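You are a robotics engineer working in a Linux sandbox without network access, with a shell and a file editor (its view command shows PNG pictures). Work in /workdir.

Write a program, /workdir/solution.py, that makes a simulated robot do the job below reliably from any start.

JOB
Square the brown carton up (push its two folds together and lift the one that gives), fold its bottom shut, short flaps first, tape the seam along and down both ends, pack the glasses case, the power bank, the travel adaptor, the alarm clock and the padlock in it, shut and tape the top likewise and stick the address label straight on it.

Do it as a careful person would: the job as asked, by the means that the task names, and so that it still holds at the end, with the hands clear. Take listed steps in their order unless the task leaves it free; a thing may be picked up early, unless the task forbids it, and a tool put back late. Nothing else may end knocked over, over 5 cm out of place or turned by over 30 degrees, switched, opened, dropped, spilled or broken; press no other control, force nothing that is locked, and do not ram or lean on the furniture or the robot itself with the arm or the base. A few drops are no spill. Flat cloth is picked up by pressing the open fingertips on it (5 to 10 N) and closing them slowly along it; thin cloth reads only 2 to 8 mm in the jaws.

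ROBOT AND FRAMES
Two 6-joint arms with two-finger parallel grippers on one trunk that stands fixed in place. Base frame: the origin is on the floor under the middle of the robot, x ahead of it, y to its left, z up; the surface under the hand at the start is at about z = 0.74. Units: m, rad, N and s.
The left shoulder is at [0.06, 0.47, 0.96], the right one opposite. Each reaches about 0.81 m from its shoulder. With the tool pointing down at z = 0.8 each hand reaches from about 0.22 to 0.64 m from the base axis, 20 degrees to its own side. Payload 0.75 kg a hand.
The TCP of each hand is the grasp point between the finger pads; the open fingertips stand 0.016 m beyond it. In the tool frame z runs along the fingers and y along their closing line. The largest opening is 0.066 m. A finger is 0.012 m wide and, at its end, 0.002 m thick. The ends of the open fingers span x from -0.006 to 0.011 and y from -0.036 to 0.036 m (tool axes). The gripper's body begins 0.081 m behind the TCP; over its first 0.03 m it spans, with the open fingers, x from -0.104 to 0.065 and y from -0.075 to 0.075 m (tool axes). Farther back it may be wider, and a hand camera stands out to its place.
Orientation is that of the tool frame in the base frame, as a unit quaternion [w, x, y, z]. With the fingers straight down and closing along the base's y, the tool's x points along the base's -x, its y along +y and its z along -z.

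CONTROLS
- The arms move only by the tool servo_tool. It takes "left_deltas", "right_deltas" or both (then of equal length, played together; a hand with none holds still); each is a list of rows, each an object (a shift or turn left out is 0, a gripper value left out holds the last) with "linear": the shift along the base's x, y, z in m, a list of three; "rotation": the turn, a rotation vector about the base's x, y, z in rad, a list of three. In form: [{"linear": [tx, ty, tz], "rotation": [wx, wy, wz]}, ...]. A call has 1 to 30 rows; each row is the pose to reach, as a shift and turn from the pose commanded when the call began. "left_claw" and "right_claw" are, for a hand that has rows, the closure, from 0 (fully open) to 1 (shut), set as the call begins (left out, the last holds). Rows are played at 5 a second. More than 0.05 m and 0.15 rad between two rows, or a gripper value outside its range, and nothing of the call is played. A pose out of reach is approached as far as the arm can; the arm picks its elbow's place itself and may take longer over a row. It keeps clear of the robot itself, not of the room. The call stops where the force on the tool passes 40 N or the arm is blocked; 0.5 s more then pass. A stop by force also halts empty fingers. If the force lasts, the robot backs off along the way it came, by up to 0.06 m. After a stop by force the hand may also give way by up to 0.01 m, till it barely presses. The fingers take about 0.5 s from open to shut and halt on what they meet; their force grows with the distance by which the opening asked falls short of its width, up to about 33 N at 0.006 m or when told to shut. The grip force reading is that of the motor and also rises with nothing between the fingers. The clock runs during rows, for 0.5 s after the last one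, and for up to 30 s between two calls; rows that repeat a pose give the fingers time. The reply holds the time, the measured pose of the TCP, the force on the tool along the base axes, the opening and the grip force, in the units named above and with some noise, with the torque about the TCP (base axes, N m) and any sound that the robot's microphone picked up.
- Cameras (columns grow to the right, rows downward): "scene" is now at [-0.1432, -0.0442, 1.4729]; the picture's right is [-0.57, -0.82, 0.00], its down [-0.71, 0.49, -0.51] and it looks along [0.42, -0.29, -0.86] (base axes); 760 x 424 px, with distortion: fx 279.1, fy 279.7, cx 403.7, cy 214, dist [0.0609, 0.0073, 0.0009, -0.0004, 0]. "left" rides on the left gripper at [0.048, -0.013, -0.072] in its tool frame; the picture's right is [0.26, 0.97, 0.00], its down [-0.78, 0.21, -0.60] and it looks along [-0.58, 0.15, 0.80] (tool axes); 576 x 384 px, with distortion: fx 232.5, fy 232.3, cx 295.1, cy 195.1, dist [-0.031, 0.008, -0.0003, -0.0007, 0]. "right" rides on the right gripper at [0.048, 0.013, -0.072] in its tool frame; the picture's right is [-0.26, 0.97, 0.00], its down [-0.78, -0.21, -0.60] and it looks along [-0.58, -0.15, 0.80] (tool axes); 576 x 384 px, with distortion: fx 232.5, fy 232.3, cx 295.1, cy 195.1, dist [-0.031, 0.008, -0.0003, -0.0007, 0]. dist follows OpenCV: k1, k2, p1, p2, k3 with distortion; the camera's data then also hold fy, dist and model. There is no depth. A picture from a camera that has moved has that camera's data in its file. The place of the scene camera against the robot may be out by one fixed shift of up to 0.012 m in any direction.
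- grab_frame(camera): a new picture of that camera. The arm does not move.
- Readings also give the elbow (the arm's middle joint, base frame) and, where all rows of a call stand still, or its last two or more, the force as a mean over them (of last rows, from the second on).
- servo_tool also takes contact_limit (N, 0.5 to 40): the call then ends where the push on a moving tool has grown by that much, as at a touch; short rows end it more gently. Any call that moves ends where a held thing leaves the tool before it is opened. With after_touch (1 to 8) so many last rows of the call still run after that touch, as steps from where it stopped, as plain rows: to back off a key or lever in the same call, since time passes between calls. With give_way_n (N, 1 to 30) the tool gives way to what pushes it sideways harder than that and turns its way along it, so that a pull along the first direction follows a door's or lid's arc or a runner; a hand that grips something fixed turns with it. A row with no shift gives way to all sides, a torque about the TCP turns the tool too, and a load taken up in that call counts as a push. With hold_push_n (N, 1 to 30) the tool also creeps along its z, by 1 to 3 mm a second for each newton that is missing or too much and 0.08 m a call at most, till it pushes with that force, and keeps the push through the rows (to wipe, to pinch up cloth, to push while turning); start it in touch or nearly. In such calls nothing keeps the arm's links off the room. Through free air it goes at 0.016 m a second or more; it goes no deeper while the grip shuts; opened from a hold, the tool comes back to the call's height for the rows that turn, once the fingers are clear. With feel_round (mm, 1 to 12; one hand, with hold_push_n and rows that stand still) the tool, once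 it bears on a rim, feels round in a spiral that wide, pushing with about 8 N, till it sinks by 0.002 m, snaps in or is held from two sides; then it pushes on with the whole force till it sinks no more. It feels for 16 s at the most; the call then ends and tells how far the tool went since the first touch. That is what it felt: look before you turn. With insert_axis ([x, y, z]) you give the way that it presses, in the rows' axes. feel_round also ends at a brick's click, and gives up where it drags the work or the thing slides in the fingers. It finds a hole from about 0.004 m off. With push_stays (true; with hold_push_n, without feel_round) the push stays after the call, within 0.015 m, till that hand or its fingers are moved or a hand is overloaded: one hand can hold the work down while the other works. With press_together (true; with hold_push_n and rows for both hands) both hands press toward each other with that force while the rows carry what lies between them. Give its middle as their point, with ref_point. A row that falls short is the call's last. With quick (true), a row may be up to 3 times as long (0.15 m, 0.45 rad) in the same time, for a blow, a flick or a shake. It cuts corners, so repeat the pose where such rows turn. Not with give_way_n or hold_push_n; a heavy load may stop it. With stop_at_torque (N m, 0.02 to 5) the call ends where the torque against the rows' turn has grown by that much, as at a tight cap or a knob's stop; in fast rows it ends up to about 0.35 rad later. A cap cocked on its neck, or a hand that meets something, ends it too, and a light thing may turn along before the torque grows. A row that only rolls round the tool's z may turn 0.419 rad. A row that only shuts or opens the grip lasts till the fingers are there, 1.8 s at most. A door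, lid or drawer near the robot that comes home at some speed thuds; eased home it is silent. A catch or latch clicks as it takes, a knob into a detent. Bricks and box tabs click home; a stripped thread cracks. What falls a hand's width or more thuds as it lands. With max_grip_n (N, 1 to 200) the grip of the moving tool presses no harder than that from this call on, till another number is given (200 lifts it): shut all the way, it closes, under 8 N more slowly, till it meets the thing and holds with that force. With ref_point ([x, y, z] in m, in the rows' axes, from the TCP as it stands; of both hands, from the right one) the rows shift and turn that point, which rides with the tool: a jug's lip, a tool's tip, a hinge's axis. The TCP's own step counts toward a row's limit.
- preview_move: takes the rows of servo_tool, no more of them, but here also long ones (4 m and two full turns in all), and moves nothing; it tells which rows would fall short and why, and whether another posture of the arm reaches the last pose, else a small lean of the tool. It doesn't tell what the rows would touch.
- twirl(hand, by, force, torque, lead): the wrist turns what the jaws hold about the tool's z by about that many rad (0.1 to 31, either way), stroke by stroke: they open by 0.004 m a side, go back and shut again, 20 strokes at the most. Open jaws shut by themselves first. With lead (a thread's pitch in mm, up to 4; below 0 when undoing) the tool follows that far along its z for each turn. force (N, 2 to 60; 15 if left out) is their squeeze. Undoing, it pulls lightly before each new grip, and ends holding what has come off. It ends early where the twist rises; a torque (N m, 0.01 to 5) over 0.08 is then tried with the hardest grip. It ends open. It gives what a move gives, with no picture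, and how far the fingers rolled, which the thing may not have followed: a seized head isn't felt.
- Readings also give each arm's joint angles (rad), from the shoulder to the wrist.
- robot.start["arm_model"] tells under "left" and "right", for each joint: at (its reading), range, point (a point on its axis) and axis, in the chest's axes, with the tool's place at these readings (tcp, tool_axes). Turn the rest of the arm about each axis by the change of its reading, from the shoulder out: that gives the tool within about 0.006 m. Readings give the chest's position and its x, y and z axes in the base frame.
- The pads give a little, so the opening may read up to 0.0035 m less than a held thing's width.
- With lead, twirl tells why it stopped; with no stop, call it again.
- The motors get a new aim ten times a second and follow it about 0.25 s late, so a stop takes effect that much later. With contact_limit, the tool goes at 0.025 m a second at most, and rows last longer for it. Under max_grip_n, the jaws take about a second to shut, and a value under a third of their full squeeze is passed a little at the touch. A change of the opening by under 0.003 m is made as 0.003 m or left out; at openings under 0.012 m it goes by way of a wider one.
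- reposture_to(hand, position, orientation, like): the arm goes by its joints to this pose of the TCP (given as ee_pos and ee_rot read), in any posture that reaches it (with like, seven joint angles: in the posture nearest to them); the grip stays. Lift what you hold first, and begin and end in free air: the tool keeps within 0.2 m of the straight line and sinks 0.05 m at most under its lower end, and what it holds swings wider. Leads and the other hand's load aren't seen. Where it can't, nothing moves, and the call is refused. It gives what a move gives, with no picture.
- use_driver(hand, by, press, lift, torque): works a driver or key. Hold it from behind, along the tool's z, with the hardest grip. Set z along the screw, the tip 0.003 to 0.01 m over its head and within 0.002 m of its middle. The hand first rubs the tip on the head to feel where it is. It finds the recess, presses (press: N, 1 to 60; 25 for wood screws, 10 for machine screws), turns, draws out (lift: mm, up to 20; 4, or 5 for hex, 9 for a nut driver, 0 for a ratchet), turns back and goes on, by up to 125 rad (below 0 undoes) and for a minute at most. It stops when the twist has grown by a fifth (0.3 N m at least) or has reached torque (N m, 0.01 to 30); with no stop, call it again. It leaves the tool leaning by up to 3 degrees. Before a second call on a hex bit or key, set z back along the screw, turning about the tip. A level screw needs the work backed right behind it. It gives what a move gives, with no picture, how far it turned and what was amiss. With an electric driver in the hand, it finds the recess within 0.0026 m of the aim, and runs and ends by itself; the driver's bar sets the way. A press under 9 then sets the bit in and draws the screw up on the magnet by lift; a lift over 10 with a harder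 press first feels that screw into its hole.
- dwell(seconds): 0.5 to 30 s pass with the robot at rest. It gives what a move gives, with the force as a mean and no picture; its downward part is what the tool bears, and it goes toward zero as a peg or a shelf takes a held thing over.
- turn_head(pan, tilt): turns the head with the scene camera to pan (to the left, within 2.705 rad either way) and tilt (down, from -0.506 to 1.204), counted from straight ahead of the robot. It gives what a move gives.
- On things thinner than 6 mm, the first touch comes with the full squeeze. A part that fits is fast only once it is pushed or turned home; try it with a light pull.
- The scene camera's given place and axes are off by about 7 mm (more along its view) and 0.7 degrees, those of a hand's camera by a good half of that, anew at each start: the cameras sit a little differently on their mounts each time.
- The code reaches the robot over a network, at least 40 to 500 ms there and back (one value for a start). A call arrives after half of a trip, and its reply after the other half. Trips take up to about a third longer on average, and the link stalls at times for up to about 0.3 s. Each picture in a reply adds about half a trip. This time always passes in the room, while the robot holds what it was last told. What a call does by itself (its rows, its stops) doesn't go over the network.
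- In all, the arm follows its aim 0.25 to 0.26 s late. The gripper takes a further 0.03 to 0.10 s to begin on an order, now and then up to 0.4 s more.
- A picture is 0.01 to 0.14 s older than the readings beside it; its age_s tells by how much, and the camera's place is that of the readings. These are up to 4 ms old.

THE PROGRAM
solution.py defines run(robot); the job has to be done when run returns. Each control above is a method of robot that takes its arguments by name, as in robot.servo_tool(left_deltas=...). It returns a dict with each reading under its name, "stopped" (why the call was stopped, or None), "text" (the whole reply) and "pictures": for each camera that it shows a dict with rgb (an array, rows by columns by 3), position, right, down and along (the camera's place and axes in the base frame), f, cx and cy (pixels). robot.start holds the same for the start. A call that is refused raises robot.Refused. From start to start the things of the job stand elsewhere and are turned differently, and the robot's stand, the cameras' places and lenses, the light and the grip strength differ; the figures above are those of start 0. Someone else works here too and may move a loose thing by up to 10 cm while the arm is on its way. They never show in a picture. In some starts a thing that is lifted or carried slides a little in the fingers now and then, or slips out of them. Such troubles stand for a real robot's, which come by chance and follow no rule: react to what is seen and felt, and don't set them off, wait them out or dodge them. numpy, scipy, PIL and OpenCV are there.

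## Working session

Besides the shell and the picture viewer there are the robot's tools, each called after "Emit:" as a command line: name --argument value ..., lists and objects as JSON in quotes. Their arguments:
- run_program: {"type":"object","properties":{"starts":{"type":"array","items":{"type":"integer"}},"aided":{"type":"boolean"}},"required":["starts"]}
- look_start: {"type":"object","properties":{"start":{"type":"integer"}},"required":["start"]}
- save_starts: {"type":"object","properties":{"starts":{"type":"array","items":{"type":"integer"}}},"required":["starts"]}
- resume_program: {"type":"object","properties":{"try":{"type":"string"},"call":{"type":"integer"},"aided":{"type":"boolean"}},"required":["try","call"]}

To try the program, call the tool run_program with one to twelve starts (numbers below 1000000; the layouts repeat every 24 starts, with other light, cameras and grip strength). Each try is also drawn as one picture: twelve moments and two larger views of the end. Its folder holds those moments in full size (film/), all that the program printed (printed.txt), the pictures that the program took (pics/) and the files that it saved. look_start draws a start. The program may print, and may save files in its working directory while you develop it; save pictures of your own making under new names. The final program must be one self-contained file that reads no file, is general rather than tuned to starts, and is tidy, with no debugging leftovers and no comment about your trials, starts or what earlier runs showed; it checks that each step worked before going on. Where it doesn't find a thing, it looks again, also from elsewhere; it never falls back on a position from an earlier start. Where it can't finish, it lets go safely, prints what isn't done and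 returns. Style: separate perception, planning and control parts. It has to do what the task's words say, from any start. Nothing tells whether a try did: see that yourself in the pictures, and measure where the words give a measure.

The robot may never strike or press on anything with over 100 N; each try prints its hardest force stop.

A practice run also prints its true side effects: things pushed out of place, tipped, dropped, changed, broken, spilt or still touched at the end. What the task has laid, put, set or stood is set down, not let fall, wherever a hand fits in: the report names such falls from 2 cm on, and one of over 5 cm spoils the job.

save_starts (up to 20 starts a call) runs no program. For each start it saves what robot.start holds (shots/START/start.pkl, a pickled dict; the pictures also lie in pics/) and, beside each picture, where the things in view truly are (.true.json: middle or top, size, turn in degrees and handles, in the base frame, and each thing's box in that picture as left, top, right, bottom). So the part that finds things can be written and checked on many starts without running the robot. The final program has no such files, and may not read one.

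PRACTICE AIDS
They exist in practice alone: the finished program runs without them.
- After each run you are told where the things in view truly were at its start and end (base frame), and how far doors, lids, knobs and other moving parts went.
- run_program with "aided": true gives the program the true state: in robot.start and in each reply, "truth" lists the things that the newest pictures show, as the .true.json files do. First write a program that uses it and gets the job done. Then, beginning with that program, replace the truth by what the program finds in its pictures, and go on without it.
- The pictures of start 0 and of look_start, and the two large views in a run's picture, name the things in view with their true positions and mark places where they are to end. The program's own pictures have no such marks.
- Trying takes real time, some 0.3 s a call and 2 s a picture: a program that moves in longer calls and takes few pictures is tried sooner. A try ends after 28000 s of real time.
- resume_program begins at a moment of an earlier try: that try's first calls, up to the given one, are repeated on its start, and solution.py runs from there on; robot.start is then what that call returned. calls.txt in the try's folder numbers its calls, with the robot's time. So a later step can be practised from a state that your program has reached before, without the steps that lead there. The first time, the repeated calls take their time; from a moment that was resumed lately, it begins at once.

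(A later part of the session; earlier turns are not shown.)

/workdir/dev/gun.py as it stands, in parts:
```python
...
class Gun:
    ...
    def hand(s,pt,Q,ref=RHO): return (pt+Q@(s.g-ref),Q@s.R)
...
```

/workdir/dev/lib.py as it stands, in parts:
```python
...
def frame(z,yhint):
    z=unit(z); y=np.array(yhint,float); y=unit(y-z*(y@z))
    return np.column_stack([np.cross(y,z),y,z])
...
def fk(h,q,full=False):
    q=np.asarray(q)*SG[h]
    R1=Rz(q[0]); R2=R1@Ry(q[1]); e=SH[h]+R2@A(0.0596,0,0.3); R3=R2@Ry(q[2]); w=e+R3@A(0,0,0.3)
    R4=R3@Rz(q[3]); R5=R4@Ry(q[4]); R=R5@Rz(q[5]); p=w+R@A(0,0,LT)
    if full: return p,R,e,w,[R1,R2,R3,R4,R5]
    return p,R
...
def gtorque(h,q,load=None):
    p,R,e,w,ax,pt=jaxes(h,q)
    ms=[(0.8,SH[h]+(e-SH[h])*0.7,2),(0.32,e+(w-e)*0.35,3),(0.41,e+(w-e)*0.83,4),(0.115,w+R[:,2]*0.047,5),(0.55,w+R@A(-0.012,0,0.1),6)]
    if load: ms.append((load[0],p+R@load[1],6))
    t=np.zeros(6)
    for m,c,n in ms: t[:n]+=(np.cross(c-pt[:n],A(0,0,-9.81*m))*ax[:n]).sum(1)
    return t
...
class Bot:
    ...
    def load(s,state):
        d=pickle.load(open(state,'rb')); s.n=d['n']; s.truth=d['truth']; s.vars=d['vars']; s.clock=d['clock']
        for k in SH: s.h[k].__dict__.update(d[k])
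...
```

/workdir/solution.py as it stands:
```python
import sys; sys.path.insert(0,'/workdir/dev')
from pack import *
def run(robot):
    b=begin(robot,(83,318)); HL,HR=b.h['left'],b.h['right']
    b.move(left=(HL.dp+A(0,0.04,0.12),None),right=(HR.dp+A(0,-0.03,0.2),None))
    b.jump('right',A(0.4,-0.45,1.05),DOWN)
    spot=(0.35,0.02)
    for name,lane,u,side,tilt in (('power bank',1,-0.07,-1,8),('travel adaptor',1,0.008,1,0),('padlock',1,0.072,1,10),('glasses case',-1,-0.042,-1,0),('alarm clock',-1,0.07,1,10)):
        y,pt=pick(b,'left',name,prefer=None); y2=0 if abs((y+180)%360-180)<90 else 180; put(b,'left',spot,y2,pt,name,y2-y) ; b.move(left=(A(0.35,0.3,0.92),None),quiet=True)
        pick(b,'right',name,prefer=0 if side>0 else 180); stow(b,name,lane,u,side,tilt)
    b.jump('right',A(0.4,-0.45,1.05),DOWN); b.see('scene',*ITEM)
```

```bash
mkdir -p /workdir/src && cd /workdir && cat > src/00_head.py <<'E'
"""Erect, pack, tape and label a carton with two arms.

Parts, in order: geometry, arm model, perception, planning, control, the job's steps.
Lengths are in m, forces in N; angles are in degrees, except joint angles and rotation vectors (rad).
"""
import cv2
import numpy as np
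from scipy.optimize import least_squares
from scipy.sparse.csgraph import dijkstra
from scipy.spatial.transform import Rotation

SIDES = ('left', 'right')
TABLE_Z = 0.74


class Trouble(Exception):
    """A step did not go as it should."""


E
cat > src/10_geometry.py <<'E'
# ======================================================================== geometry

X, Y, Z = np.eye(3)
ZERO = np.zeros(3)
rad, deg = np.radians, np.degrees
norm = np.linalg.norm


def vec(*values):
    return np.array(values, float)


def unit(v):
    return v / norm(v)


def sin(angle):
    return np.sin(rad(angle))


def cos(angle):
    return np.cos(rad(angle))


def wrap(angle, period=360):
    return (angle + period / 2) % period - period / 2


def heading(v):
    return deg(np.arctan2(v[1], v[0]))


def spin(rotvec):
    return Rotation.from_rotvec(rotvec).as_matrix()


def turn(axis, angle):
    return spin(axis * rad(angle))


def rotvec_of(R):
    return Rotation.from_matrix(R).as_rotvec()


def tool(head, pitch, roll=0):
    """Tool axes from the fingers' heading and pitch below level; at roll 0 the jaws close level."""
    return turn(Z, head) @ turn(Y, 90 + pitch) @ turn(Z, roll)


def shifted(pose, by):
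    return pose[0] + by, pose[1]


def between(a, b, fractions):
    """Poses at these fractions of the straight way from a to b."""
    turns = spin(np.outer(fractions, rotvec_of(b[1] @ a[1].T)))
    return [(a[0] + f * (b[0] - a[0]), T @ a[1]) for f, T in zip(fractions, turns)]


class Frame:
    """A level frame on the table: W is its first axis, U the one to the left of W."""

    def __init__(self, x, y, yaw):
        self.x, self.y, self.yaw = float(x), float(y), float(yaw)
        self.R = turn(Z, yaw)
        self.W, self.U = self.R[:, 0], self.R[:, 1]
        self.origin = vec(x, y, 0)

    def at(self, w, u, z):
        return self.origin + self.R @ vec(w, u, z)

    def world(self, points):
        return self.origin + points @ self.R.T

    def local(self, points):
        return (points - self.origin) @ self.R

    def moved(self, w=0.0, u=0.0, yaw=0.0):
        return Frame(*self.at(w, u, 0)[:2], self.yaw + yaw)

    def tool(self, head, pitch, roll=0):
        return tool(self.yaw + head, pitch, roll)

    def gap(self, other):
        """Distance and turn to another frame."""
        return norm(self.origin - other.origin), abs(wrap(self.yaw - other.yaw))

    def __repr__(self):
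        return f'({self.x:.4f}, {self.y:.4f}, {self.yaw:.1f})'


class Block:
    """An upright box that stands in the arms' way."""

    def __init__(self, frame, w, u, z):
        low, high = np.array([w, u, z], float).T
        self.frame, self.centre, self.half = frame, (low + high) / 2, (high - low) / 2

    def distance(self, points):
        d = np.abs(self.frame.local(points) - self.centre) - self.half
        return norm(np.maximum(d, 0), axis=-1) + np.minimum(d.max(-1), 0)


E
cat > src/20_arm.py <<'E'
# ======================================================================== arm model

SHOULDER = {'left': vec(0.06, 0.47, 0.96), 'right': vec(0.06, -0.47, 0.96)}
JOINT_SIGN = {'left': vec(-1, 1, 1, -1, 1, -1), 'right': vec(1, 1, 1, 1, 1, 1)}
JOINT_LOW = vec(-3.0543, -1.8151, 0.0349, -3.0543, -1.8326, -3.0543)
JOINT_HIGH = vec(3.0543, 1.2217, 3.1067, 3.0543, 2.1991, 3.0543)
ELBOW_BENT = 0.72                      # a straighter elbow misreads forces
UPPER_ARM, FOREARM, HAND = vec(0.0596, 0, 0.3), 0.3, 0.1997
FINGERTIP = vec(0.0037, 0, 0.016)
MAX_OPENING = 0.066
SAG = vec(0.011, 0.003, 0.0026, 0.013, 0.013, 0.03)          # rad per N m of the arm's own weight
GIVE = vec(0.011, 0.0038, 0.0044, 0.013, 0.013, 0.096)       # rad per N m of any other load


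def about(axis, angle):
    """Rotation matrices about the y (1) or z (2) axis for an array of angles."""
    R = np.zeros(np.shape(angle) + (3, 3))
    i, j = (axis + 1) % 3, (axis + 2) % 3
    R[..., axis, axis] = 1
    R[..., i, i] = R[..., j, j] = np.cos(angle)
    R[..., j, i] = np.sin(angle)
    R[..., i, j] = -R[..., j, i]
    return R


def chain(side, q):
    """Elbow, wrist, TCP and the six links' axes; q may hold many postures."""
    q = q * JOINT_SIGN[side]
    axes = [about(2, q[..., 0])]
    for joint, axis in enumerate((1, 1, 2, 1, 2), 1):
        axes.append(axes[-1] @ about(axis, q[..., joint]))
    elbow = SHOULDER[side] + axes[1] @ UPPER_ARM
    wrist = elbow + axes[2][..., 2] * FOREARM
    return elbow, wrist, wrist + axes[5][..., 2] * HAND, axes


def forward(side, q):
    _, _, tcp, axes = chain(side, q)
    return tcp, axes[5]


def inverse(side, poses):
    """Both wrist postures for each pose, shape (poses, 2, 6); out of reach the elbow comes out straight."""
    p, R = np.array([pose[0] for pose in poses]), np.array([pose[1] for pose in poses])
    w = p - R[:, :, 2] * HAND - SHOULDER[side]
    upper, crook = norm(UPPER_ARM), np.arctan2(UPPER_ARM[0], UPPER_ARM[2])
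    bend = np.arccos(np.clip(((w * w).sum(1) - upper ** 2 - FOREARM ** 2) / (2 * upper * FOREARM), -1, 1))
    waist = np.arctan2(w[:, 1], w[:, 0])
    lift = (np.arctan2(np.hypot(w[:, 0], w[:, 1]), w[:, 2]) - crook
            - np.arctan2(FOREARM * np.sin(bend), upper + FOREARM * np.cos(bend)))
    M = (about(2, waist) @ about(1, lift + bend + crook)).transpose(0, 2, 1) @ R
    both = [[waist, lift, bend + crook, np.arctan2(s * M[:, 1, 2], s * M[:, 0, 2]),
             s * np.arccos(np.clip(M[:, 2, 2], -1, 1)), np.arctan2(s * M[:, 2, 1], -s * M[:, 2, 0])] for s in (1, -1)]
    return np.array(both).transpose(2, 0, 1) * JOINT_SIGN[side]


def follow(side, poses, q):
    """The postures that pass through these poses without a jump, starting near q."""
    path = []
    for pair in inverse(side, poses):
        q = pair[np.abs(pair - q).sum(1).argmin()]
        path.append(q)
    return np.array(path)


def slack(path):
    """How far a run of postures keeps from the joints' ends, a straight elbow and a wrist flip (rad)."""
    path = np.atleast_2d(path)
    room = min((path - JOINT_LOW).min(), (JOINT_HIGH - path).min(), path[:, 2].min() - ELBOW_BENT)
    return min(room, 0.7 - np.abs(np.diff(path, axis=0)).max(initial=0))


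def joint_torques(side, q, loads):
    """Torques from loads given as (point, force, number of joints that bear it)."""
    elbow, wrist, _, axes = chain(side, q)
    directions = np.array([R[:, a] for R, a in zip(axes, (2, 1, 1, 2, 1, 2))]) * JOINT_SIGN[side][:, None]
    pivots = np.array([SHOULDER[side], SHOULDER[side], elbow, wrist, wrist, wrist])
    torques = np.zeros(6)
    for point, force, n in loads:
        torques[:n] += (np.cross(point - pivots[:n], force) * directions[:n]).sum(1)
    return torques


def own_weight(side, q):
    elbow, wrist, _, axes = chain(side, q)
    masses = ((0.8, 0.3 * SHOULDER[side] + 0.7 * elbow, 2), (0.32, 0.65 * elbow + 0.35 * wrist, 3),
              (0.41, 0.17 * elbow + 0.83 * wrist, 4), (0.115, wrist + axes[5][:, 2] * 0.047, 5),
              (0.55, wrist + axes[5] @ vec(-0.012, 0, 0.1), 6))
    return joint_torques(side, q, [(point, -9.81 * mass * Z, n) for mass, point, n in masses])


def tip_at(point, R, tip=FINGERTIP):
    """The pose that puts the middle of the fingertips at a point."""
    return point - R @ tip, R


def hand_balls(opening=MAX_OPENING):
    """Balls (x, y, z, radius) in the tool frame that fill the gripper; the first eight are the fingers."""
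    fingers = [(x, s * (opening / 2 + y), z, r) for x, y, z, r in
               ((0.004, 0.001, 0.011, 0.005), (0.003, 0.005, -0.004, 0.008),
                (0.002, 0.011, -0.024, 0.014), (0.0, 0.011, -0.05, 0.022)) for s in (1, -1)]
    rail = [(0, y, -0.093, 0.02) for y in (-0.058, -0.03, 0, 0.03, 0.058)]
    cameras = [(-0.082, 0, -0.105, 0.028), (-0.045, 0, -0.12, 0.02), (0.05, 0.01, -0.085, 0.017),
               (0.05, -0.01, -0.085, 0.017)]
    motors = [(0, 0, -0.13, 0.035), (0, 0, -0.165, 0.035), (0, 0, -0.2, 0.038)]
    return np.array(fingers + rail + cameras + motors)


def arm_balls(side, q, hand):
    """Centres (postures, balls, 3) and radii of the balls that fill a whole arm."""
    elbow, wrist, tcp, axes = chain(side, np.atleast_2d(q))
    links = [elbow + f * (wrist - elbow) for f in (0, 0.2, 0.4, 0.6, 0.8)]
    links += [elbow + f * (SHOULDER[side] - elbow) for f in (0.2, 0.4)]
    centres = np.concatenate([tcp[:, None] + hand[:, :3] @ axes[5].transpose(0, 2, 1), np.stack(links, 1)], 1)
    return centres, np.r_[hand[:, 3], [0.04] * len(links)]


E
cat > src/40_route.py <<'E'
# ======================================================================== planning

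JOINT_REACH = vec(0.5, 0.5, 0.4, 0.15, 0.2, 0.1)      # about how far the hand goes per rad of each joint
ROBOT_BODY = [Block(Frame(0, 0, 0), (-0.5, 0.18), (-0.59, 0.59), (0, 0.835))] + [
    Block(Frame(0.06, y, 0), (-0.07, 0.06), (-0.06, 0.06), (0, 1.0)) for y in (0.47, -0.47)]


def clearance(side, q, hand, blocks, other=None):
    """Least distance of the arm from the blocks and from the other arm's balls, for each posture."""
    centres, radii = arm_balls(side, q, hand)
    gaps = np.min([block.distance(centres) for block in blocks], 0) - radii
    if other is not None:
        apart = norm(centres[:, :, None] - other[0][0], axis=-1) - other[1]
        gaps = np.minimum(gaps, apart.min(-1) - radii)
    return gaps.min(1)


def filled_in(poses, step=0.03, angle=0.12):
    """The straight ways between poses, cut into short steps."""
    dense = [poses[0]]
    for a, b in zip(poses, poses[1:]):
        n = int(max(norm(b[0] - a[0]) / step, norm(rotvec_of(b[1] @ a[1].T)) / angle)) + 1
        dense += between(a, b, np.arange(1, n + 1) / n)
    return dense


def best_postures(side, poses, now=None):
    """The better of the two wrist postures for a whole motion: its slack and its postures."""
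    dense = filled_in(poses)
    paths = [follow(side, dense, q) for q in inverse(side, dense[:1])[0]]
    path = max(paths, key=lambda p: min(slack(p), 0.15) - (0 if now is None else 0.002 * np.abs(p[0] - now).sum()))
    return slack(path), path


def plan_route(start, goal, gap, margin=0.025):
    """Postures from start to goal whose joining lines keep gap(postures) above the margin."""
    ends = np.array([start, goal])
    gaps_at_ends = gap(ends)

    def free(q):
        away = norm((q[:, None] - ends) * JOINT_REACH, axis=-1)
        return gap(q) > np.minimum(margin, (gaps_at_ends - 0.002 + 0.2 * away).min(1))

    def line_is_free(a, b):
        n = int(norm((b - a) * JOINT_REACH) / 0.012) + 2
        return free(a + np.linspace(0, 1, n)[:, None] * (b - a)).all()

    if line_is_free(start, goal):
        return ends
    random = np.random.default_rng(0)
    nodes, tested = ends, {(0, 1): False}
    for spread in (0.12, 0.25, 0.4, 0.6, 0.9):
        along = np.clip(random.uniform(-0.4, 1.4, (90, 1)), 0, 1)
        noise = random.normal(size=(90, 6)) * vec(0.6, 1, 1, 0.7, 1, 0.5) - vec(0, 0.8, 0, 0, 0, 0)
        new = np.clip(start + along * (goal - start) + spread * noise, JOINT_LOW + 0.1, JOINT_HIGH - 0.1)
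        new = new[new[:, 2] > ELBOW_BENT]
        nodes = np.r_[nodes, new[free(new)]]
        cost = norm((nodes[:, None] - nodes) * JOINT_REACH, axis=-1) + 0.05
        for (i, j), is_free in tested.items():
            if not is_free:
                cost[i, j] = cost[j, i] = np.inf
        for _ in range(250):
            length, previous = dijkstra(cost, indices=1, return_predecessors=True)
            if not np.isfinite(length[0]):
                break
            route = [0]
            while route[-1] != 1:
                route.append(previous[route[-1]])
            for i, j in zip(route, route[1:]):
                edge = min(i, j), max(i, j)
                if edge not in tested:
                    tested[edge] = line_is_free(nodes[i], nodes[j])
                if not tested[edge]:
                    cost[i, j] = cost[j, i] = np.inf
                    break
            else:
                return nodes[route]
    raise Trouble('the arm finds no free way')


E
cat > src/50_control.py <<'E'
# ======================================================================== control

ROW_TIME = 0.2
FORCE_STEP = 2.5                       # most that a push changes from row to row
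HOME = {'left': vec(0.1, -0.5, 1.9, 0, 1.5, 0), 'right': vec(-0.1, -0.5, 1.9, 0, 1.5, 0)}


class Stopped(Trouble):
    """A move ended early: the arm met something, or what it held left the fingers."""


class Arm:
    """One arm's state. Poses and postures here are true ones, not readings."""

    def __init__(self, side):
        self.side = side
        self.offsets = np.zeros(6)     # true joint angles minus their readings
        self.mount = np.zeros(6)       # turn and shift of the hand camera on its mount
        self.push, self.pushing = ZERO, ZERO       # the force wanted, and how far it is built up
        self.push_point = FINGERTIP
        self.load = None               # mass, and its place in the tool frame
        self.held = np.zeros((0, 4))   # balls that fill what the hand holds
        self.direction = np.zeros(6)   # the way that each joint last moved

    def read(self, reply):
        self.reading = np.delete(reply[self.side + '_joint angles'], 2)
        self.read_position = vec(*reply[self.side + '_ee_pos'])
        self.opening = reply[self.side + '_opening']

    @property
    def pose(self):
        p, R = forward(self.side, self.reading + self.offsets)
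        return p + self.read_position - forward(self.side, self.reading)[0], R

    @property
    def aim(self):
        return forward(self.side, self.posture)

    @property
    def balls(self):
        return np.r_[hand_balls(self.opening), self.held]

    def command_for(self, q):
        """The joint command at which the soft joints settle on q, with the load and the push."""
        weight = own_weight(self.side, q)
        p, R = forward(self.side, q)
        loads = [(p + R @ self.push_point, self.pushing, 6)]
        if self.load:
            loads.append((p + R @ self.load[1], 9.81 * self.load[0] * Z, 6))
        friction = 0.00085 * vec(2, 5 + 1.3 * abs(weight[1]), 3 + 1.3 * abs(weight[2]), 3, 3, 3)
        return q - self.offsets - SAG * weight + GIVE * joint_torques(self.side, q, loads) + friction * self.direction

    def step_to(self, q):
        """Advance by one row; gives the pose to command."""
        self.direction = np.clip(self.direction + (q - self.posture) / 0.003, -1, 1)
        change = self.push - self.pushing
        self.pushing = self.pushing + change * min(1, FORCE_STEP / (norm(change) + 1e-9))
        self.posture = q
        return forward(self.side, self.command_for(q))

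    def settle(self):
        """Take the present place for the aim, as after a stop."""
        self.push, self.pushing, self.direction = ZERO, ZERO, np.zeros(6)
        self.posture = self.reading + self.offsets
        self.commanded = forward(self.side, self.command_for(self.posture))


class Rig:
    """Moves the two arms and takes pictures."""

    def __init__(self, robot):
        self.robot = robot
        self.arms = {side: Arm(side) for side in SIDES}
        self.left, self.right = self.arms['left'], self.arms['right']
        self.blocks = {'table': Block(Frame(0, 0, 0), (0, 2), (-2, 2), (0, TABLE_Z))}
        self.scene_error = np.zeros(6)
        self.sounds = []
        for arm in self.arms.values():
            arm.read(robot.start)
            arm.settle()

    def call(self, control, **arguments):
        try:
            reply = getattr(self.robot, control)(**arguments)
        except self.robot.Refused as refusal:
            raise Trouble(f'{control} was refused: {refusal}') from refusal
        if 'left_ee_pos' in reply:
            for arm in self.arms.values():
                arm.read(reply)
        self.sounds += [line for line in reply['text'].splitlines() if line.startswith('heard')]
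        return reply

    def heard(self, sound):
        """Whether this was heard since the last time of asking."""
        sounds, self.sounds = self.sounds, []
        return any(sound in line for line in sounds)

    def wait(self, seconds):
        self.call('dwell', seconds=seconds)

    def reposture(self, side, q):
        """Go by the joints; this also makes the commanded pose known exactly."""
        arm = self.arms[side]
        arm.commanded = p, R = arm.step_to(q)
        x, y, z, w = Rotation.from_matrix(R).as_quat()
        reply = self.call('reposture_to', hand=side, position=p.tolist(), orientation=[w, x, y, z],
                          like=np.insert(arm.command_for(q), 2, 0).tolist())
        if reply['stopped']:
            arm.settle()
            raise Stopped(reply['stopped'])

    def play(self, paths, claws=None, **options):
        """Play one posture a row for each side in paths, and more rows while a push builds up."""
        ramp = max(norm(self.arms[side].push - self.arms[side].pushing) for side in paths) / FORCE_STEP
        count = max(int(np.ceil(ramp - 1e-6)), *map(len, paths.values()))
        for first in range(0, count, 30):
            arguments = dict(options)
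            for side, path in paths.items():
                arm = self.arms[side]
                poses = [arm.step_to(path[min(i, len(path) - 1)]) for i in range(first, min(first + 30, count))]
                arguments[side + '_deltas'] = [{'linear': (p - arm.commanded[0]).tolist(),
                                                'rotation': rotvec_of(R @ arm.commanded[1].T).tolist()}
                                               for p, R in poses]
                arm.commanded = poses[-1]
                if claws and side in claws:
                    arguments[side + '_claw'] = float(claws[side])
            reply = self.call('servo_tool', **arguments)
            if reply['stopped']:
                for side in paths:
                    self.arms[side].settle()
                raise Stopped(reply['stopped'])

    def move(self, speed=0.15, turn_speed=0.6, claws=None, **goals):
        """Straight moves of one hand or both together, each through a pose or a list of poses."""
        ways = {side: [self.arms[side].aim] + (goal if isinstance(goal, list) else [goal])
                for side, goal in goals.items()}
        legs = max(map(len, ways.values())) - 1
        ways = {side: way + way[-1:] * (legs + 1 - len(way)) for side, way in ways.items()}
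        times = np.cumsum([0] + [1e-4 + max(max(norm(way[i + 1][0] - way[i][0]) / speed,
                                                norm(rotvec_of(way[i + 1][1] @ way[i][1].T)) / turn_speed)
                                            for way in ways.values()) for i in range(legs)])
        rows = np.linspace(0, times[-1], int(times[-1] / ROW_TIME) + 2)[1:]
        progress = np.minimum(np.interp(rows, times, np.arange(legs + 1)), legs - 1e-9)
        paths = {}
        for side, way in ways.items():
            poses = [between(way[int(s)], way[int(s) + 1], [s % 1])[0] for s in progress]
            paths[side] = follow(side, poses, self.arms[side].posture)
            if slack(np.r_[[self.arms[side].posture], paths[side]]) < -0.4:
                raise Trouble(f'the {side} arm cannot follow a move')
        self.play(paths, claws)

    def hold(self, rows=1, claws=None, sides=SIDES, **options):
        """Stand still for some rows, while a push changes or the jaws move."""
        self.play({side: [self.arms[side].posture] * rows for side in sides}, claws, **options)

    def grip(self, side, closure, rows=4, **options):
        self.hold(rows, {side: closure}, [side], **options)

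    def gap(self, side, ignore=()):
        """A function from postures to their clearance in the room as it is now."""
        other = self.arms[SIDES[side == 'left']]
        blocks = ROBOT_BODY + [block for name, block in self.blocks.items() if name not in ignore]
        balls = arm_balls(other.side, other.posture, other.balls)
        return lambda q: clearance(side, q, self.arms[side].balls, blocks, balls)

    def travel(self, side, goal, then=(), claw=None, pace=1.0):
        """Go round everything to a posture, or to a pose in the posture that suits the poses after it."""
        arm = self.arms[side]
        if isinstance(goal, tuple):
            room, path = best_postures(side, [goal, *then], arm.posture)
            if room < -0.15:
                raise Trouble(f'the {side} arm does not reach')
            goal = path[0]
        route = plan_route(arm.posture, goal, self.gap(side))
        rows = []
        for a, b in zip(route, route[1:]):
            p, R = forward(side, a + np.linspace(0, 1, 41)[:, None] * (b - a))
            steps = np.maximum(norm(np.diff(p, axis=0), axis=1) / 0.043,
                               norm(rotvec_of(R[1:] @ R[:-1].transpose(0, 2, 1)), axis=1) / 0.135)
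            steps = np.cumsum(np.r_[0, np.maximum(steps, np.abs(b - a).max() / 40 / 0.2) / pace + 1e-6])
            marks = np.linspace(0, steps[-1], int(steps[-1]) + 2)[1:]
            rows += [a + f * (b - a) for f in np.interp(marks, steps, np.linspace(0, 1, 41))] + [b]
        self.play({side: rows[:-1]}, None if claw is None else {side: claw})
        if np.abs(arm.reading + arm.offsets - goal).max() > 0.4:
            self.reposture(side, goal)


E
cat > dev/core.py <<'E'
"dev access to the src parts, with logging and resume"
import glob,os,sys,pickle,time
import numpy as np
np.set_printoptions(precision=4,suppress=True,linewidth=160)
for _f in sorted(glob.glob('/workdir/src/*.py')): exec(compile(open(_f).read(),_f,'exec'))
exec(compile(open('/workdir/dev/hooks.py').read(),'/workdir/dev/hooks.py','exec'))
E
cat > dev/hooks.py <<'E'
import os,sys,glob,pickle,time
class Dev: n=0; truth={}; clock=0; quiet=False; job=None
_call=Rig.call
def _logged(s,control,**a):
    Dev.n+=1; r=_call(s,control,**a); Dev.clock=r.get('clock',Dev.clock)
    for t in r.get('truth',[]): Dev.truth[t['name']]=dict(t,n=Dev.n)
    if control in('servo_tool','reposture_to'):
        for k in SIDES:
            if k+'_deltas' in a or a.get('hand')==k:
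                h=s.arms[k]; p,R=h.pose; dp,dR=h.aim
                print(f"[{Dev.n} t={Dev.clock:.0f}] {k[0]} p={p.round(3)} e={((p-dp)*1000).round().astype(int)} re={deg(rotvec_of(R@dR.T)).round().astype(int)} f={np.round(r[k+'_wrist_force']).astype(int)} op={h.opening}")
    for l in r['text'].split('\n'):
        if l.startswith(('heard','stopped')) or 'leant' in l: print('   >>',Dev.n,l[:150])
    if control=='grab_frame':
        c=a['camera']; os.makedirs('my',exist_ok=True); p=r['pictures'][c]; name=f'my/{Dev.n:03d}_{c}'; cv2.imwrite(name+'.png',p['rgb'][:,:,::-1])
        pickle.dump({'pic':{k:v for k,v in p.items() if k!='rgb'},'truth':r.get('truth'),'arms':{k:dict(s.arms[k].__dict__) for k in SIDES},'scene_error':s.scene_error},open(name+'.pkl','wb'))
    return r
Rig.call=_logged
def save(rig):
    os.makedirs('st',exist_ok=True); rb=rig.robot; rig.robot=None
    pickle.dump((Dev.job or rig,Dev.n,Dev.truth),open(f'st/{Dev.n}.pk','wb')); rig.robot=rb
def _saving(f):
    def g(s,*a,**k):
        try: return f(s,*a,**k)
        finally: save(s)
    return g
for _n in('play','reposture','wait'): setattr(Rig,_n,_saving(getattr(Rig,_n)))
def flaps(*only):
    out=[]; o2=[]
    for n,t in Dev.truth.items():
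        if t['n']!=Dev.n: continue
        if 'now' in t:
            if abs(t['now'])>0.5: out.append(f"{n.replace('brown carton ','').replace(' flap','').replace(' wall','').replace(' bottom','B').replace(' top','T')}={t['now']:g}")
        elif n=='brown carton' or any(o in n for o in only) or ('tape' in n and 'gun' not in n): o2.append(f"{n.split()[-1]} {t.get('centre',t.get('top'))} yaw {t.get('yaw')} tilt {t.get('tilt')}")
    print('    T',' '.join(sorted(out)),'|','; '.join(o2))
def see(rig,c='scene',*only):
    rig.call('grab_frame',camera=c); flaps(*only); save(rig)
def begin(robot,state=None):
    sys.stdout=open('log.txt','w',buffering=1); rig=Rig(robot)
    if state:
        f=glob.glob(f'/workdir/runs/{state[0]:03d}_*/st/{state[1]}.pk*')[0]; d=pickle.load(open(f,'rb'))
        if f.endswith('pk'):
            o,Dev.n,Dev.truth=d; getattr(o,'rig',o).robot=robot; return o
        Dev.n,Dev.truth=d['n'],d['truth']
        for k,h in rig.arms.items(): e=d[k]; h.offsets=e['off']; h.commanded=e['cp'],e['cR']; h.posture=e['dq']; h.direction=e['dir']; h.reading=e['q']; h.read_position=e['rp']; h.opening=e['open']
        rig.right.mount=np.r_[rad([-0.41,-0.37,0.13]),0.0047,0.0001,-0.0033]; rig.left.mount=np.r_[rad([-0.14,-0.25,0.33]),0,-0.0003,0.0044]
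    return rig
E
cat > dev/dry <<'E'
#!/usr/bin/env python3
"dry run of solution.py on a perfect fake robot"
import sys,os,pickle,runpy,time; sys.path.insert(0,'/workdir/dev')
import core; from core import *
os.makedirs('/workdir/tmp/dry',exist_ok=True); os.chdir('/workdir/tmp/dry')
class R:
    class Refused(Exception): pass
    start=pickle.load(open('/workdir/shots/14/start.pkl','rb'))
T=[0]
def call(s,name,**kw):
    Dev.n+=1; T[0]+=0.8
    for k,h in s.arms.items():
        h.reading=h.posture-h.offsets; h.read_position=forward(k,h.reading)[0]
        if k+'_claw' in kw: h.opening=max(0.066*(1-kw[k+'_claw']),0.04*(kw[k+'_claw']==1 and 'max_grip_n' in kw))
        if k+'_deltas' in kw:
            p=ZERO;Q=np.eye(3); T[0]+=0.2*len(kw[k+'_deltas'])/(1+('left_deltas' in kw and 'right_deltas' in kw))
            for d in kw[k+'_deltas']:
                p2=vec(*d['linear']);Q2=spin(d['rotation'])
                if norm(p2-p)>0.05 or norm(rotvec_of(Q2@Q.T))>0.15: sys.stderr.write(f'step too big call {Dev.n} {k}\n')
                p,Q=p2,Q2
    return {'stopped':None,'text':'','pictures':R.start['pictures']}
Rig.call=call; core.save=lambda r:None
op=Rig.play
def play(s,paths,*a,**k):
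    for side,p in paths.items():
        sl=slack(np.r_[[s.arms[side].posture],p]); g=s.gap(side,('carton','table','gun'))(np.array(p)).min() if 0 else 1
        if sl<0.02: sys.stderr.write(f'slack {sl:.2f} call {Dev.n+1} {side} line {[f.lineno for f in __import__("traceback").extract_stack() if "dry" not in f.filename and "runpy" not in f.filename][:3]} {np.array(p)[-1].round(2)}\n')
    return op(s,paths,*a,**k)
Rig.play=play
t=time.time(); runpy.run_path('/workdir/solution.py')['run'](R()); sys.stderr.write(f'dry ok, robot time {T[0]:.0f} s, cpu {time.time()-t:.1f} s\n')
E
cat > /tmp/t.py <<'E'
import sys; sys.path.insert(0,'/workdir/dev')
from core import *
import lib
for k in SIDES:
    q=vec(0.3,0.4,1.2,0.5,0.9,-0.7); a=forward(k,q); b=lib.fk(k,q); print(abs(a[0]-b[0]).max(),abs(a[1]-b[1]).max(),inverse(k,[a])[0],abs(own_weight(k,q)-lib.gtorque(k,q)).max(), forward(k,HOME[k])[0])
E
python3 /tmp/t.py
```

```text
1.1102230246251565e-16 3.3306690738754696e-16 [[ 0.3     0.4     1.2     0.5     0.9    -0.7   ]
 [ 0.3     0.4     1.2    -2.6416 -0.9     2.4416]] 1.7763568394002505e-15 [0.3106 0.4449 1.1089]
1.1102230246251565e-16 3.3306690738754696e-16 [[ 0.3     0.4     1.2     0.5     0.9    -0.7   ]
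 [ 0.3     0.4     1.2    -2.6416 -0.9     2.4416]] 1.7763568394002505e-15 [ 0.3106 -0.4951  1.1089]
```

```bash
cd /workdir && for r in 064 065 074 075 076 079 082 083; do echo "== $r"; tail -n +3 runs/${r}_start14/solution.py | cut -c1-260; done
```

```text
== 064
def run(robot):
    b=begin(robot,(44,197)); HL,HR=b.h['left'],b.h['right']
    HL.F=-Z*16-A(0,6,0); b.move(left=(HL.dp-A(0,0.05,0),None),v=0.03); HL.F=-Z*20; b.grip('left',0,5); b.see()
    c,w=boxpose(b,0.9363); print(c,w)
    G=gunpick(b,A(0.511,-0.57,0.769),5)
    t=b.truth.get('red tape gun',{'tilt':0}); print('tilt',t)
    G=Gun(G.g,33+t['tilt'],180)
    tape(b,G,c,w)
== 065
def run(robot):
    b=begin(robot,(44,197)); HL,HR=b.h['left'],b.h['right']
    HL.F=-Z*16-A(0,6,0); b.move(left=(HL.dp-A(0.015,0.08,0),Rz(D(-1))@HL.dR),v=0.03); HL.F=-Z*20; b.grip('left',0,5); b.see()
    c,w=boxpose(b,0.9363); print(c,w)
    G=gunpick(b,A(0.511,-0.57,0.769),5)
    t=b.truth.get('red tape gun',{'tilt':0}); print('tilt',t['tilt'])
    G=Gun(G.g,44+t['tilt'],180)
    tape(b,G,c,w)
== 074
def run(robot):
    b=begin(robot,(65,234)); HL,HR=b.h['left'],b.h['right']
    G=Gun(A(-0.037,-0.017,-0.007),50,180); Y=Rz(D(23)); U=Y[:,1]; c=A(0.4416,-0.245,0.9345)
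    T,go=tape(b,G,c,23,skip='tools')
    def rip(): return 'heard: rip' in b.last['text']
    N=9
    go(0.029,0.012,-12,U*1.5-Z*N,0.001)
    go(0.032,0.012,12,U*1.5-Z*N); go(0.05,0.012,12,U*1.5-Z*N,0.025)
    for th in (9,6,3,0,-3,-6,-9,-12):
        print('th',th); go(0.05+(12-th)*0.0003,0.012,th,U*1.5-Z*N,0.002)
        if rip(): break
    HR.F=Z*0; b.grip('right',1,4,quiet=True)
    go(0.06,0.03,0,Z*0); go(0.09,0.08,0,Z*0); go(0.075,0.03,25,Z*0); go(0.072,0.012,25,Z*0)
    for th in (25,20,15,10,5,0,-5,-10,-15):
        print('fresh th',th); go(0.072+(25-th)*0.0002,0.012,th,U*1.5-Z*N,0.002)
        if rip(): break
    HR.F=Z*0; b.grip('right',1,4,quiet=True)
    go(0.08,0.03,0,Z*0); go(0.11,0.08,-20,Z*0); go(0.095,0.03,-62,Z*0); go(0.092,0.012,-62,Z*0)
    for th in (-62,-57,-52,-47,-42,-37,-30):
        print('fresh th',th); go(0.092+(62+th)*0.0002,0.012,th,U*1.5-Z*6,0.002)
        if rip(): break
    HR.F=Z*0; b.grip('right',1,4,quiet=True)
    go(0.12,0.1,-20,Z*0); go(-0.2,0.1,10,Z*0,0.15)
    seam(b,c,23)
== 075
def run(robot):
    b=begin(robot,(65,234)); HL,HR=b.h['left'],b.h['right']
    G=Gun(A(-0.037,-0.017,-0.007),50,180); Y=Rz(D(23)); W,U=Y[:,0],Y[:,1]; c=A(0.4416,-0.245,0.9345)
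    T,go=tape(b,G,c,23,skip='tools')
    def centre():
        b.see('scene','gun'); t=b.truth
        box=A(*t['brown carton']['centre'])+W*0.0995; d=(box-A(*t['red tape gun']['centre']))@W; print('  off',round(d,4)); c[:]=c+W*d
    HL.F=-Z*14-W*2; b.grip('left',0.65,5,quiet=True); centre()
    N=6.5
    go(0.029,0.012,0,-Z*1); centre(); go(0.029,0.012,27,-Z*1); centre()
    go(0.03,0.012,27,U*1.5-Z*N); go(0.055,0.012,27,U*1.5-Z*N,0.02); centre()
    go(0.075,0.012,10,U*1.5-Z*N,0.02); go(0.095,0.012,-15,U*1.5-Z*N,0.02); centre(); go(0.117,0.012,-33,U-Z*N,0.02)
    go(0.12,0.012,-45,-Z*2); go(0.136,0.012,-60,Z*0); go(0.143,-0.002,-63,Z*0,0.02,-Z*18+U*2-W*2); centre(); go(0.141,-0.012,-63,-U*2,0.02,-Z*18+U*4-W*2)
    for f in (4,6,8):
        go(0.1405,-0.012-f*0.0001,-63,-U*f-Z*1.5,0.0004)
        if 'heard: rip' in b.last['text']: break
    centre()
    for z in (-0.024,-0.036,-0.048,-0.058): go(0.1405,z,-63,-U*f-Z*1.5,0.02)
    centre()
    for th in range(-45,-15,7):
        go(0.1405,-0.052,th,-U*3.5,0.06,-Z*18+U*2-W*2)
        if 'snap' in b.last['text']: break
    go(0.175,-0.045,th,Z*0,L=-Z*14); b.move(right=[T(0.175,0.06,-35),T(-0.1,0.08,0),T(-0.25,0.08,30)],v=0.12)
    seam(b,c,23)
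== 076
def run(robot):
    b=begin(robot,(65,234)); HL,HR=b.h['left'],b.h['right']
    G=Gun(A(-0.037,-0.017,-0.007),50,180); Y=Rz(D(23)); W,U=Y[:,0],Y[:,1]; c=A(0.4416,-0.245,0.9345)
    T,go=tape(b,G,c,23,skip='tools')
    def rip(): return 'heard: rip' in b.last['text']
    def centre():
        b.see('scene','gun'); t=b.truth
        box=A(*t['brown carton']['centre'])+W*0.0995; d=(box-c)@W; print('  off',round(d,4)); c[:]=c+W*d
    HL.F=Z*0; b.grip('left',0.65,10,quiet=True); b.move(left=(HL.dp+Z*0.015,None)); go(0.029,0.014,-12,Z*0); centre()
    p,R=at(c+U*0.112+W*0.088+Z*0.002,Y@tool(-116,18,0))
    b.move(left=[(p+Z*0.015,R),(p,R)],claw={'left':0.8},v=0.05); HL.F=-Z*10; b.grip('left',0.8,5); centre()
    go(0.05,0.014,-12,Z*0)
    for f in (0,0.5,1,1.5,2,2.5,3,4,5,6):
        print('f',f); go(0.05+f*0.001,0.012,-12,-Z*f,0.005)
        if rip(): break
    N=5
    go(0.09,0.012,-25,U*1.5-Z*N,0.025); go(0.117,0.012,-35,U-Z*N,0.025); centre()
    go(0.122,0.012,-45,-Z*2); go(0.138,0.011,-55,Z*0); go(0.143,-0.002,-56,Z*0,0.02,-Z*10+U*1); go(0.141,-0.012,-56,-U*1,0.02,-Z*10+U*1.5)
    for f in (2,3,4,5,6,7):
        print('f',f); go(0.1405,-0.012-f*0.0003,-56,-U*f-Z*1,0.001,-Z*10+U*f*0.7)
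        if rip(): break
    centre()
    for z in (-0.024,-0.034,-0.044,-0.054,-0.064,-0.074): go(0.1405,z,-56,-U*(f+0.5)-Z*1.5,0.02)
    centre()
    for th in range(-45,-15,5):
        go(0.1405,-0.06,th,-U*3,0.06)
        if 'snap' in b.last['text']: break
    go(0.165,-0.05,th,Z*0,L=-Z*8); b.move(right=[T(0.16,0.04,-35),T(-0.1,0.08,0),T(-0.25,0.08,30)],v=0.12)
    HL.F=Z*0; b.grip('left',0.8,5); b.move(left=(HL.dp+Z*0.04+U*0.08,None)); b.see('scene','gun')
== 079
def run(robot):
    b=begin(robot,(76,275)); HL,HR=b.h['left'],b.h['right']
    G=Gun(A(-0.037,-0.017,-0.007),50,180); Y=Rz(D(27)); W,U=Y[:,0],Y[:,1]; c=A(0.454,-0.247,0.9345)
    gunback(b,G,A(0.511,-0.57,0.769),5)
    b.jump('right',c-U*0.22-W*0.05+Z*0.0,Y@tool(60,50,0)); b.pic('right')
    b.jump('left',c+U*0.22-W*0.0+Z*0.0,Y@tool(-90,40,0)); b.pic('left')
== 082
def run(robot):
    b=begin(robot,(81,253)); HL,HR=b.h['left'],b.h['right']
    G=Gun(A(-0.037,-0.017,-0.007),50,180); Y=Rz(D(23)); W,U=Y[:,0],Y[:,1]; c=A(0.4461,-0.2431,0.9345)+W*0.008
    T,go=tape(b,G,c,23,skip='tools')
    for f in (3,4,5,6,7,8,9):
        print('f',f); go(0.1405,-0.007-f*0.0003,-65,-U*f-Z*1,0.001,-Z*13+U*f*0.8)
        if b.heard: break
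    b.see('scene','gun')
    for z in np.arange(-0.015,-0.066,-0.008): go(0.1405,z,-65,-U*f-Z*1.5,0.02)
    b.see('scene','gun')
== 083
def run(robot):
    b=begin(robot,(82,268)); HL,HR=b.h['left'],b.h['right']
    G=Gun(A(-0.037,-0.017,-0.007),50,180); Y=Rz(D(23)); W,U=Y[:,0],Y[:,1]; c=A(0.4461,-0.2431,0.9345)+W*0.008
    T,go=tape(b,G,c,23,skip='tools')
    for th in range(-55,-15,5):
        go(0.138,-0.06,th,-U*3,0.06,-Z*12+U*2)
        if 'snap' in b.last['text']: break
    go(0.165,-0.05,th,Z*0,L=-Z*8); go(0.16,0.0,-35,Z*0);go(0.16,0.04,-35,Z*0); b.move(right=[T(-0.1,0.08,0),T(-0.25,0.08,30)],v=0.12)
    HL.F=Z*0; b.grip('left',0.8,5); b.move(left=(HL.dp+Z*0.04+U*0.08,None)); b.see('scene','gun')
    gunback(b,G,A(0.511,-0.57,0.769),5)
    flip(b,A(0.451,-0.246,0),15,0.05)
```

```bash
cd /workdir && cat > solution.py <<'E'
import sys; sys.path.insert(0,'/workdir/dev')
from core import *
def run(robot):
    r=begin(robot,(79,283)); L,R=r.left,r.right
    box=Frame(0.454,-0.247,27); lab=Frame(0.63,0.168,0)
    r.blocks['carton']=Block(box,(-.102,.102),(-.13,.13),(0,0.938)); r.blocks['feeder']=Block(lab,(-.065,.08),(-.06,.06),(0,0.817))
    r.blocks['items']=Block(Frame(0.45,0.2,0),(-.1,.1),(-.15,.17),(0,0.775)); r.blocks['card']=Block(Frame(0.75,-0.3,0),(-.03,.1),(-.2,.2),(0,1.0))
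    rep=r.call('preview_move',left_deltas=[{'linear':[0,0,0]}]); print(rep['text']); print(L.commanded[0])
    r.travel('right',HOME['right'])
    T=lab.tool(0,18,90); g=tip_at(lab.at(-0.047,0,0.8155),T)
    r.travel('left',shifted(g,vec(-0.04,0,0.035)),then=[g],claw=0.5); see(r,'left','label')
    r.move(left=[shifted(g,vec(-0.035,0,0.003)),g],speed=0.04); see(r,'left','label')
    r.grip('left',1,6,max_grip_n=200); see(r,'left','label')
    for d in ((0,0,0.01),(0,0,0.03),(0.005,0,0.06),(0.01,0,0.1),(0,0,0.15)):
        r.move(left=shifted(g,vec(*d)),speed=0.03); see(r,'left','label','feeder')
    see(r,'scene','label')
E
dev/dry
```

```text
Traceback (most recent call last):
  File "/workdir/dev/dry", line 30, in <module>
    t=time.time(); runpy.run_path('/workdir/solution.py')['run'](R()); sys.stderr.write(f'dry ok, robot time {T[0]:.0f} s, cpu {time.time()-t:.1f} s\n')
                   ~~~~~~~~~~~~~~~~~~~~~~~~~~~~~~~~~~~~~~~~~~~~~^^^^^
  File "/workdir/solution.py", line 8, in run
    rep=r.call('preview_move',left_deltas=[{'linear':[0,0,0]}]); print(rep['text']); print(L.commanded[0])
  File "/workdir/dev/dry", line 18, in call
    p2=vec(*d['linear']);Q2=spin(d['rotation'])
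                                 ~^^^^^^^^^^^^
KeyError: 'rotation'
```

Emit:
resume_program --try "079_start14" --call 283 --aided true

```text
start 14: the program ran to its end; ended at 450 s after 19 calls; force stops 0; side effects: post label is still touched; picture: runs/085_start14/film.png
truly, at the start (base frame, m): brown carton middle [0.497, -0.145, 0.742], turned -90.0 degrees; glasses case middle [0.437, 0.213, 0.757], turned -2.0 degrees; brown carton inside top [0.455, -0.145, 0.841], turned -90.0 degrees; power bank middle [0.427, 0.128, 0.751], turned 3.0 degrees; travel adaptor middle [0.559, 0.03, 0.759], turned -88.0 degrees; alarm clock middle [0.487, 0.043, 0.752], turned -95.0 degrees; padlock middle [0.41, 0.307, 0.749], turned -45.0 degrees; address label middle [0.63, 0.168, 0.815], turned -90.0 degrees; brown carton left bottom flap middle [0.403, -0.117, 0.749], turned to 0.0 degrees (shut 90.0, open 0.0); brown carton front bottom flap middle [0.399, -0.145, 0.742], turned to 0.0 degrees (shut 90.0, open 0.0); label feeder middle [0.648, 0.168, 0.777], turned -90.0 degrees; brown carton left wall middle [0.497, -0.117, 0.749], turned to 2.0 degrees (shut 90.0, open 0.0); brown carton back bottom flap middle [0.399, -0.34, 0.752], turned to 0.0 degrees (shut 90.0, open 0.0); brown carton right bottom flap middle [0.403, -0.368, 0.745], turned to -0.0 degrees (shut 90.0, open 0.0)
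truly, at the end (base frame, m): brown carton middle [0.366, -0.292, 0.886], turned -63.0 degrees; glasses case middle [0.437, 0.213, 0.757], turned -2.0 degrees; brown carton inside top [0.454, -0.247, 0.929], turned -63.0 degrees; power bank middle [0.432, 0.134, 0.751], turned 4.0 degrees; travel adaptor middle [0.545, 0.079, 0.759], turned -137.0 degrees; alarm clock middle [0.5, 0.343, 0.752], turned -95.0 degrees; padlock middle [0.41, 0.307, 0.749], turned -45.0 degrees; address label middle [0.619, 0.17, 0.934], turned -90.0 degrees; label feeder middle [0.648, 0.168, 0.777], turned -90.0 degrees; brown carton front bottom flap middle [0.41, -0.27, 0.935], turned to 90.1 degrees (shut 90.0, open 0.0); brown carton right bottom flap middle [0.49, -0.316, 0.931], turned to 89.9 degrees (shut 90.0, open 0.0); brown carton right wall middle [0.512, -0.36, 0.886], turned to 90.0 degrees (shut 90.0, open 0.0); brown carton left wall middle [0.396, -0.134, 0.886], turned to 90.0 degrees (shut 90.0, open 0.0); brown carton left bottom flap middle [0.419, -0.178, 0.931], turned to 89.9 degrees (shut 90.0, open 0.0); brown carton back bottom flap middle [0.499, -0.224, 0.935], turned to 90.1 degrees (shut 90.0, open 0.0); brown carton left top flap middle [0.396, -0.134, 0.793], turned to -0.0 degrees (shut 90.0, open 0.0)
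truly, parts that move: brown carton left bottom flap turns from 90 (shut) to 0 (open) degrees: 0 at the start, 0 to 89.9 on the way, 89.9 at the end; brown carton front bottom flap turns from 90 (shut) to 0 (open) degrees: 0 at the start, 0 to 90.1 on the way, 90.1 at the end; brown carton left wall turns from 90 (shut) to 0 (open) degrees: 2 at the start, 2 to 90 on the way, 90 at the end; brown carton back bottom flap turns from 90 (shut) to 0 (open) degrees: 0 at the start, 0 to 90.1 on the way, 90.1 at the end; brown carton right bottom flap turns from 90 (shut) to 0 (open) degrees: -0 at the start, -0 to 89.9 on the way, 89.9 at the end; brown carton back wall turns from 90 (shut) to 0 (open) degrees: 90 at the start, 90 to 90 on the way, 90 at the end; brown carton left top flap turns from 90 (shut) to 0 (open) degrees: -0 at the start, -0 to -0 on the way, -0 at the end; brown carton back top flap turns from 90 (shut) to 0 (open) degrees: 0.3 at the start, 0.3 to 0.3 on the way, 0.3 at the end
```

```bash
cd /workdir; dev/res 45 3 0.7 | cut -c1-250
```

```text
/workdir/runs/085_start14/
every row is in reach
[0.4491 -0.0172 1.0086]
[285 t=427] r p=[0.312 -0.496 1.11] e=[1 -1 1] re=[0 0 0] f=[1 -1 -4] op=0.0459
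[286 t=431] l p=[0.529 0.164 0.857] e=[1 -1 2] re=[0 0 0] f=[2 -1 4] op=0.0332
 T back=90 backB=90.1 frontB=90.1 left=90 leftB=89.9 | carton [0.366, -0.292, 0.886] yaw -63.0 tilt 90; label [0.63, 0.168, 0.815] yaw -90.0 tilt 0; feeder [0.648, 0.168, 0.777] yaw -90.0 tilt 0
[288 t=434] l p=[0.568 0.165 0.823] e=[0 1 3] re=[0 0 0] f=[-8 7 6] op=0.0332
 T backB=90.1 frontB=90.1 frontT=1.6 left=90 leftB=89.9 | carton [0.366, -0.292, 0.886] yaw -63.0 tilt 90; label [0.63, 0.168, 0.815] yaw -90.0 tilt 0; feeder [0.648, 0.168, 0.777] yaw -90.0 tilt 0
[290 t=437] l p=[0.569 0.164 0.826] e=[2 -1 5] re=[0 -1 0] f=[-10 7 8] op=0.0009
 T backB=90.1 frontB=90.1 frontT=1.6 left=90 leftB=89.9 | carton [0.366, -0.292, 0.886] yaw -63.0 tilt 90; label [0.63, 0.167, 0.82] yaw -90.0 tilt 0; feeder [0.648, 0.167, 0.777] yaw -90.0 tilt 0
[292 t=438] l p=[0.57 0.164 0.833] e=[2 -1 2] re=[0 0 0] f=[10 -10 -10] op=0.0003
 T backB=90.1 frontB=90.1 frontT=1.6 left=90 leftB=89.9 | carton [0.366, -0.292, 0.886] yaw -63.0 tilt 90; label [0.631, 0.168, 0.824] yaw -90.0 tilt 5; feeder [0.648, 0.167, 0.777] yaw -90.0 tilt 0
[294 t=440] l p=[0.57 0.165 0.851] e=[2 1 1] re=[0 0 0] f=[8 -8 -10] op=0.0003
 T backB=90.1 frontB=90.1 frontT=1.6 left=90 leftB=89.9 | carton [0.366, -0.292, 0.886] yaw -63.0 tilt 90; label [0.629, 0.17, 0.833] yaw -90.0 tilt 18; feeder [0.648, 0.168, 0.777] yaw -90.0 tilt 0
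[296 t=443] l p=[0.573 0.164 0.88] e=[0 0 -1] re=[0 0 0] f=[2 -3 -8] op=0.0003
 T backB=90.1 frontB=90.1 frontT=1.6 left=90 leftB=89.9 | carton [0.366, -0.292, 0.886] yaw -63.0 tilt 90; label [0.626, 0.168, 0.848] yaw -90.0 tilt 35; feeder [0.648, 0.168, 0.777] yaw -90.0 tilt 0
[298 t=446] l p=[0.576 0.164 0.919] e=[-1 0 -1] re=[0 0 0] f=[0 0 -8] op=0.0003
 T backB=90.1 frontB=90.1 frontT=1.6 left=90 leftB=89.9 | carton [0.366, -0.292, 0.886] yaw -63.0 tilt 90; label [0.627, 0.169, 0.883] yaw -90.0 tilt 39; feeder [0.648, 0.168, 0.777] yaw -90.0 tilt 0
[300 t=449] l p=[0.568 0.165 0.97] e=[0 1 -1] re=[0 0 0] f=[9 -8 -5] op=0.0003
 T backB=90.1 frontB=90.1 frontT=1.6 left=90 leftB=89.9 | carton [0.366, -0.292, 0.886] yaw -63.0 tilt 90; label [0.619, 0.17, 0.934] yaw -90.0 tilt 39; feeder [0.648, 0.168, 0.777] yaw -90.0 tilt 0
 T backB=90.1 frontB=90.1 frontT=1.6 left=90 leftB=89.9 | carton [0.366, -0.292, 0.886] yaw -63.0 tilt 90; label [0.619, 0.17, 0.934] yaw -90.0 tilt 39; feeder [0.648, 0.168, 0.777] yaw -90.0 tilt 0
/workdir/runs/085_start14 9
```

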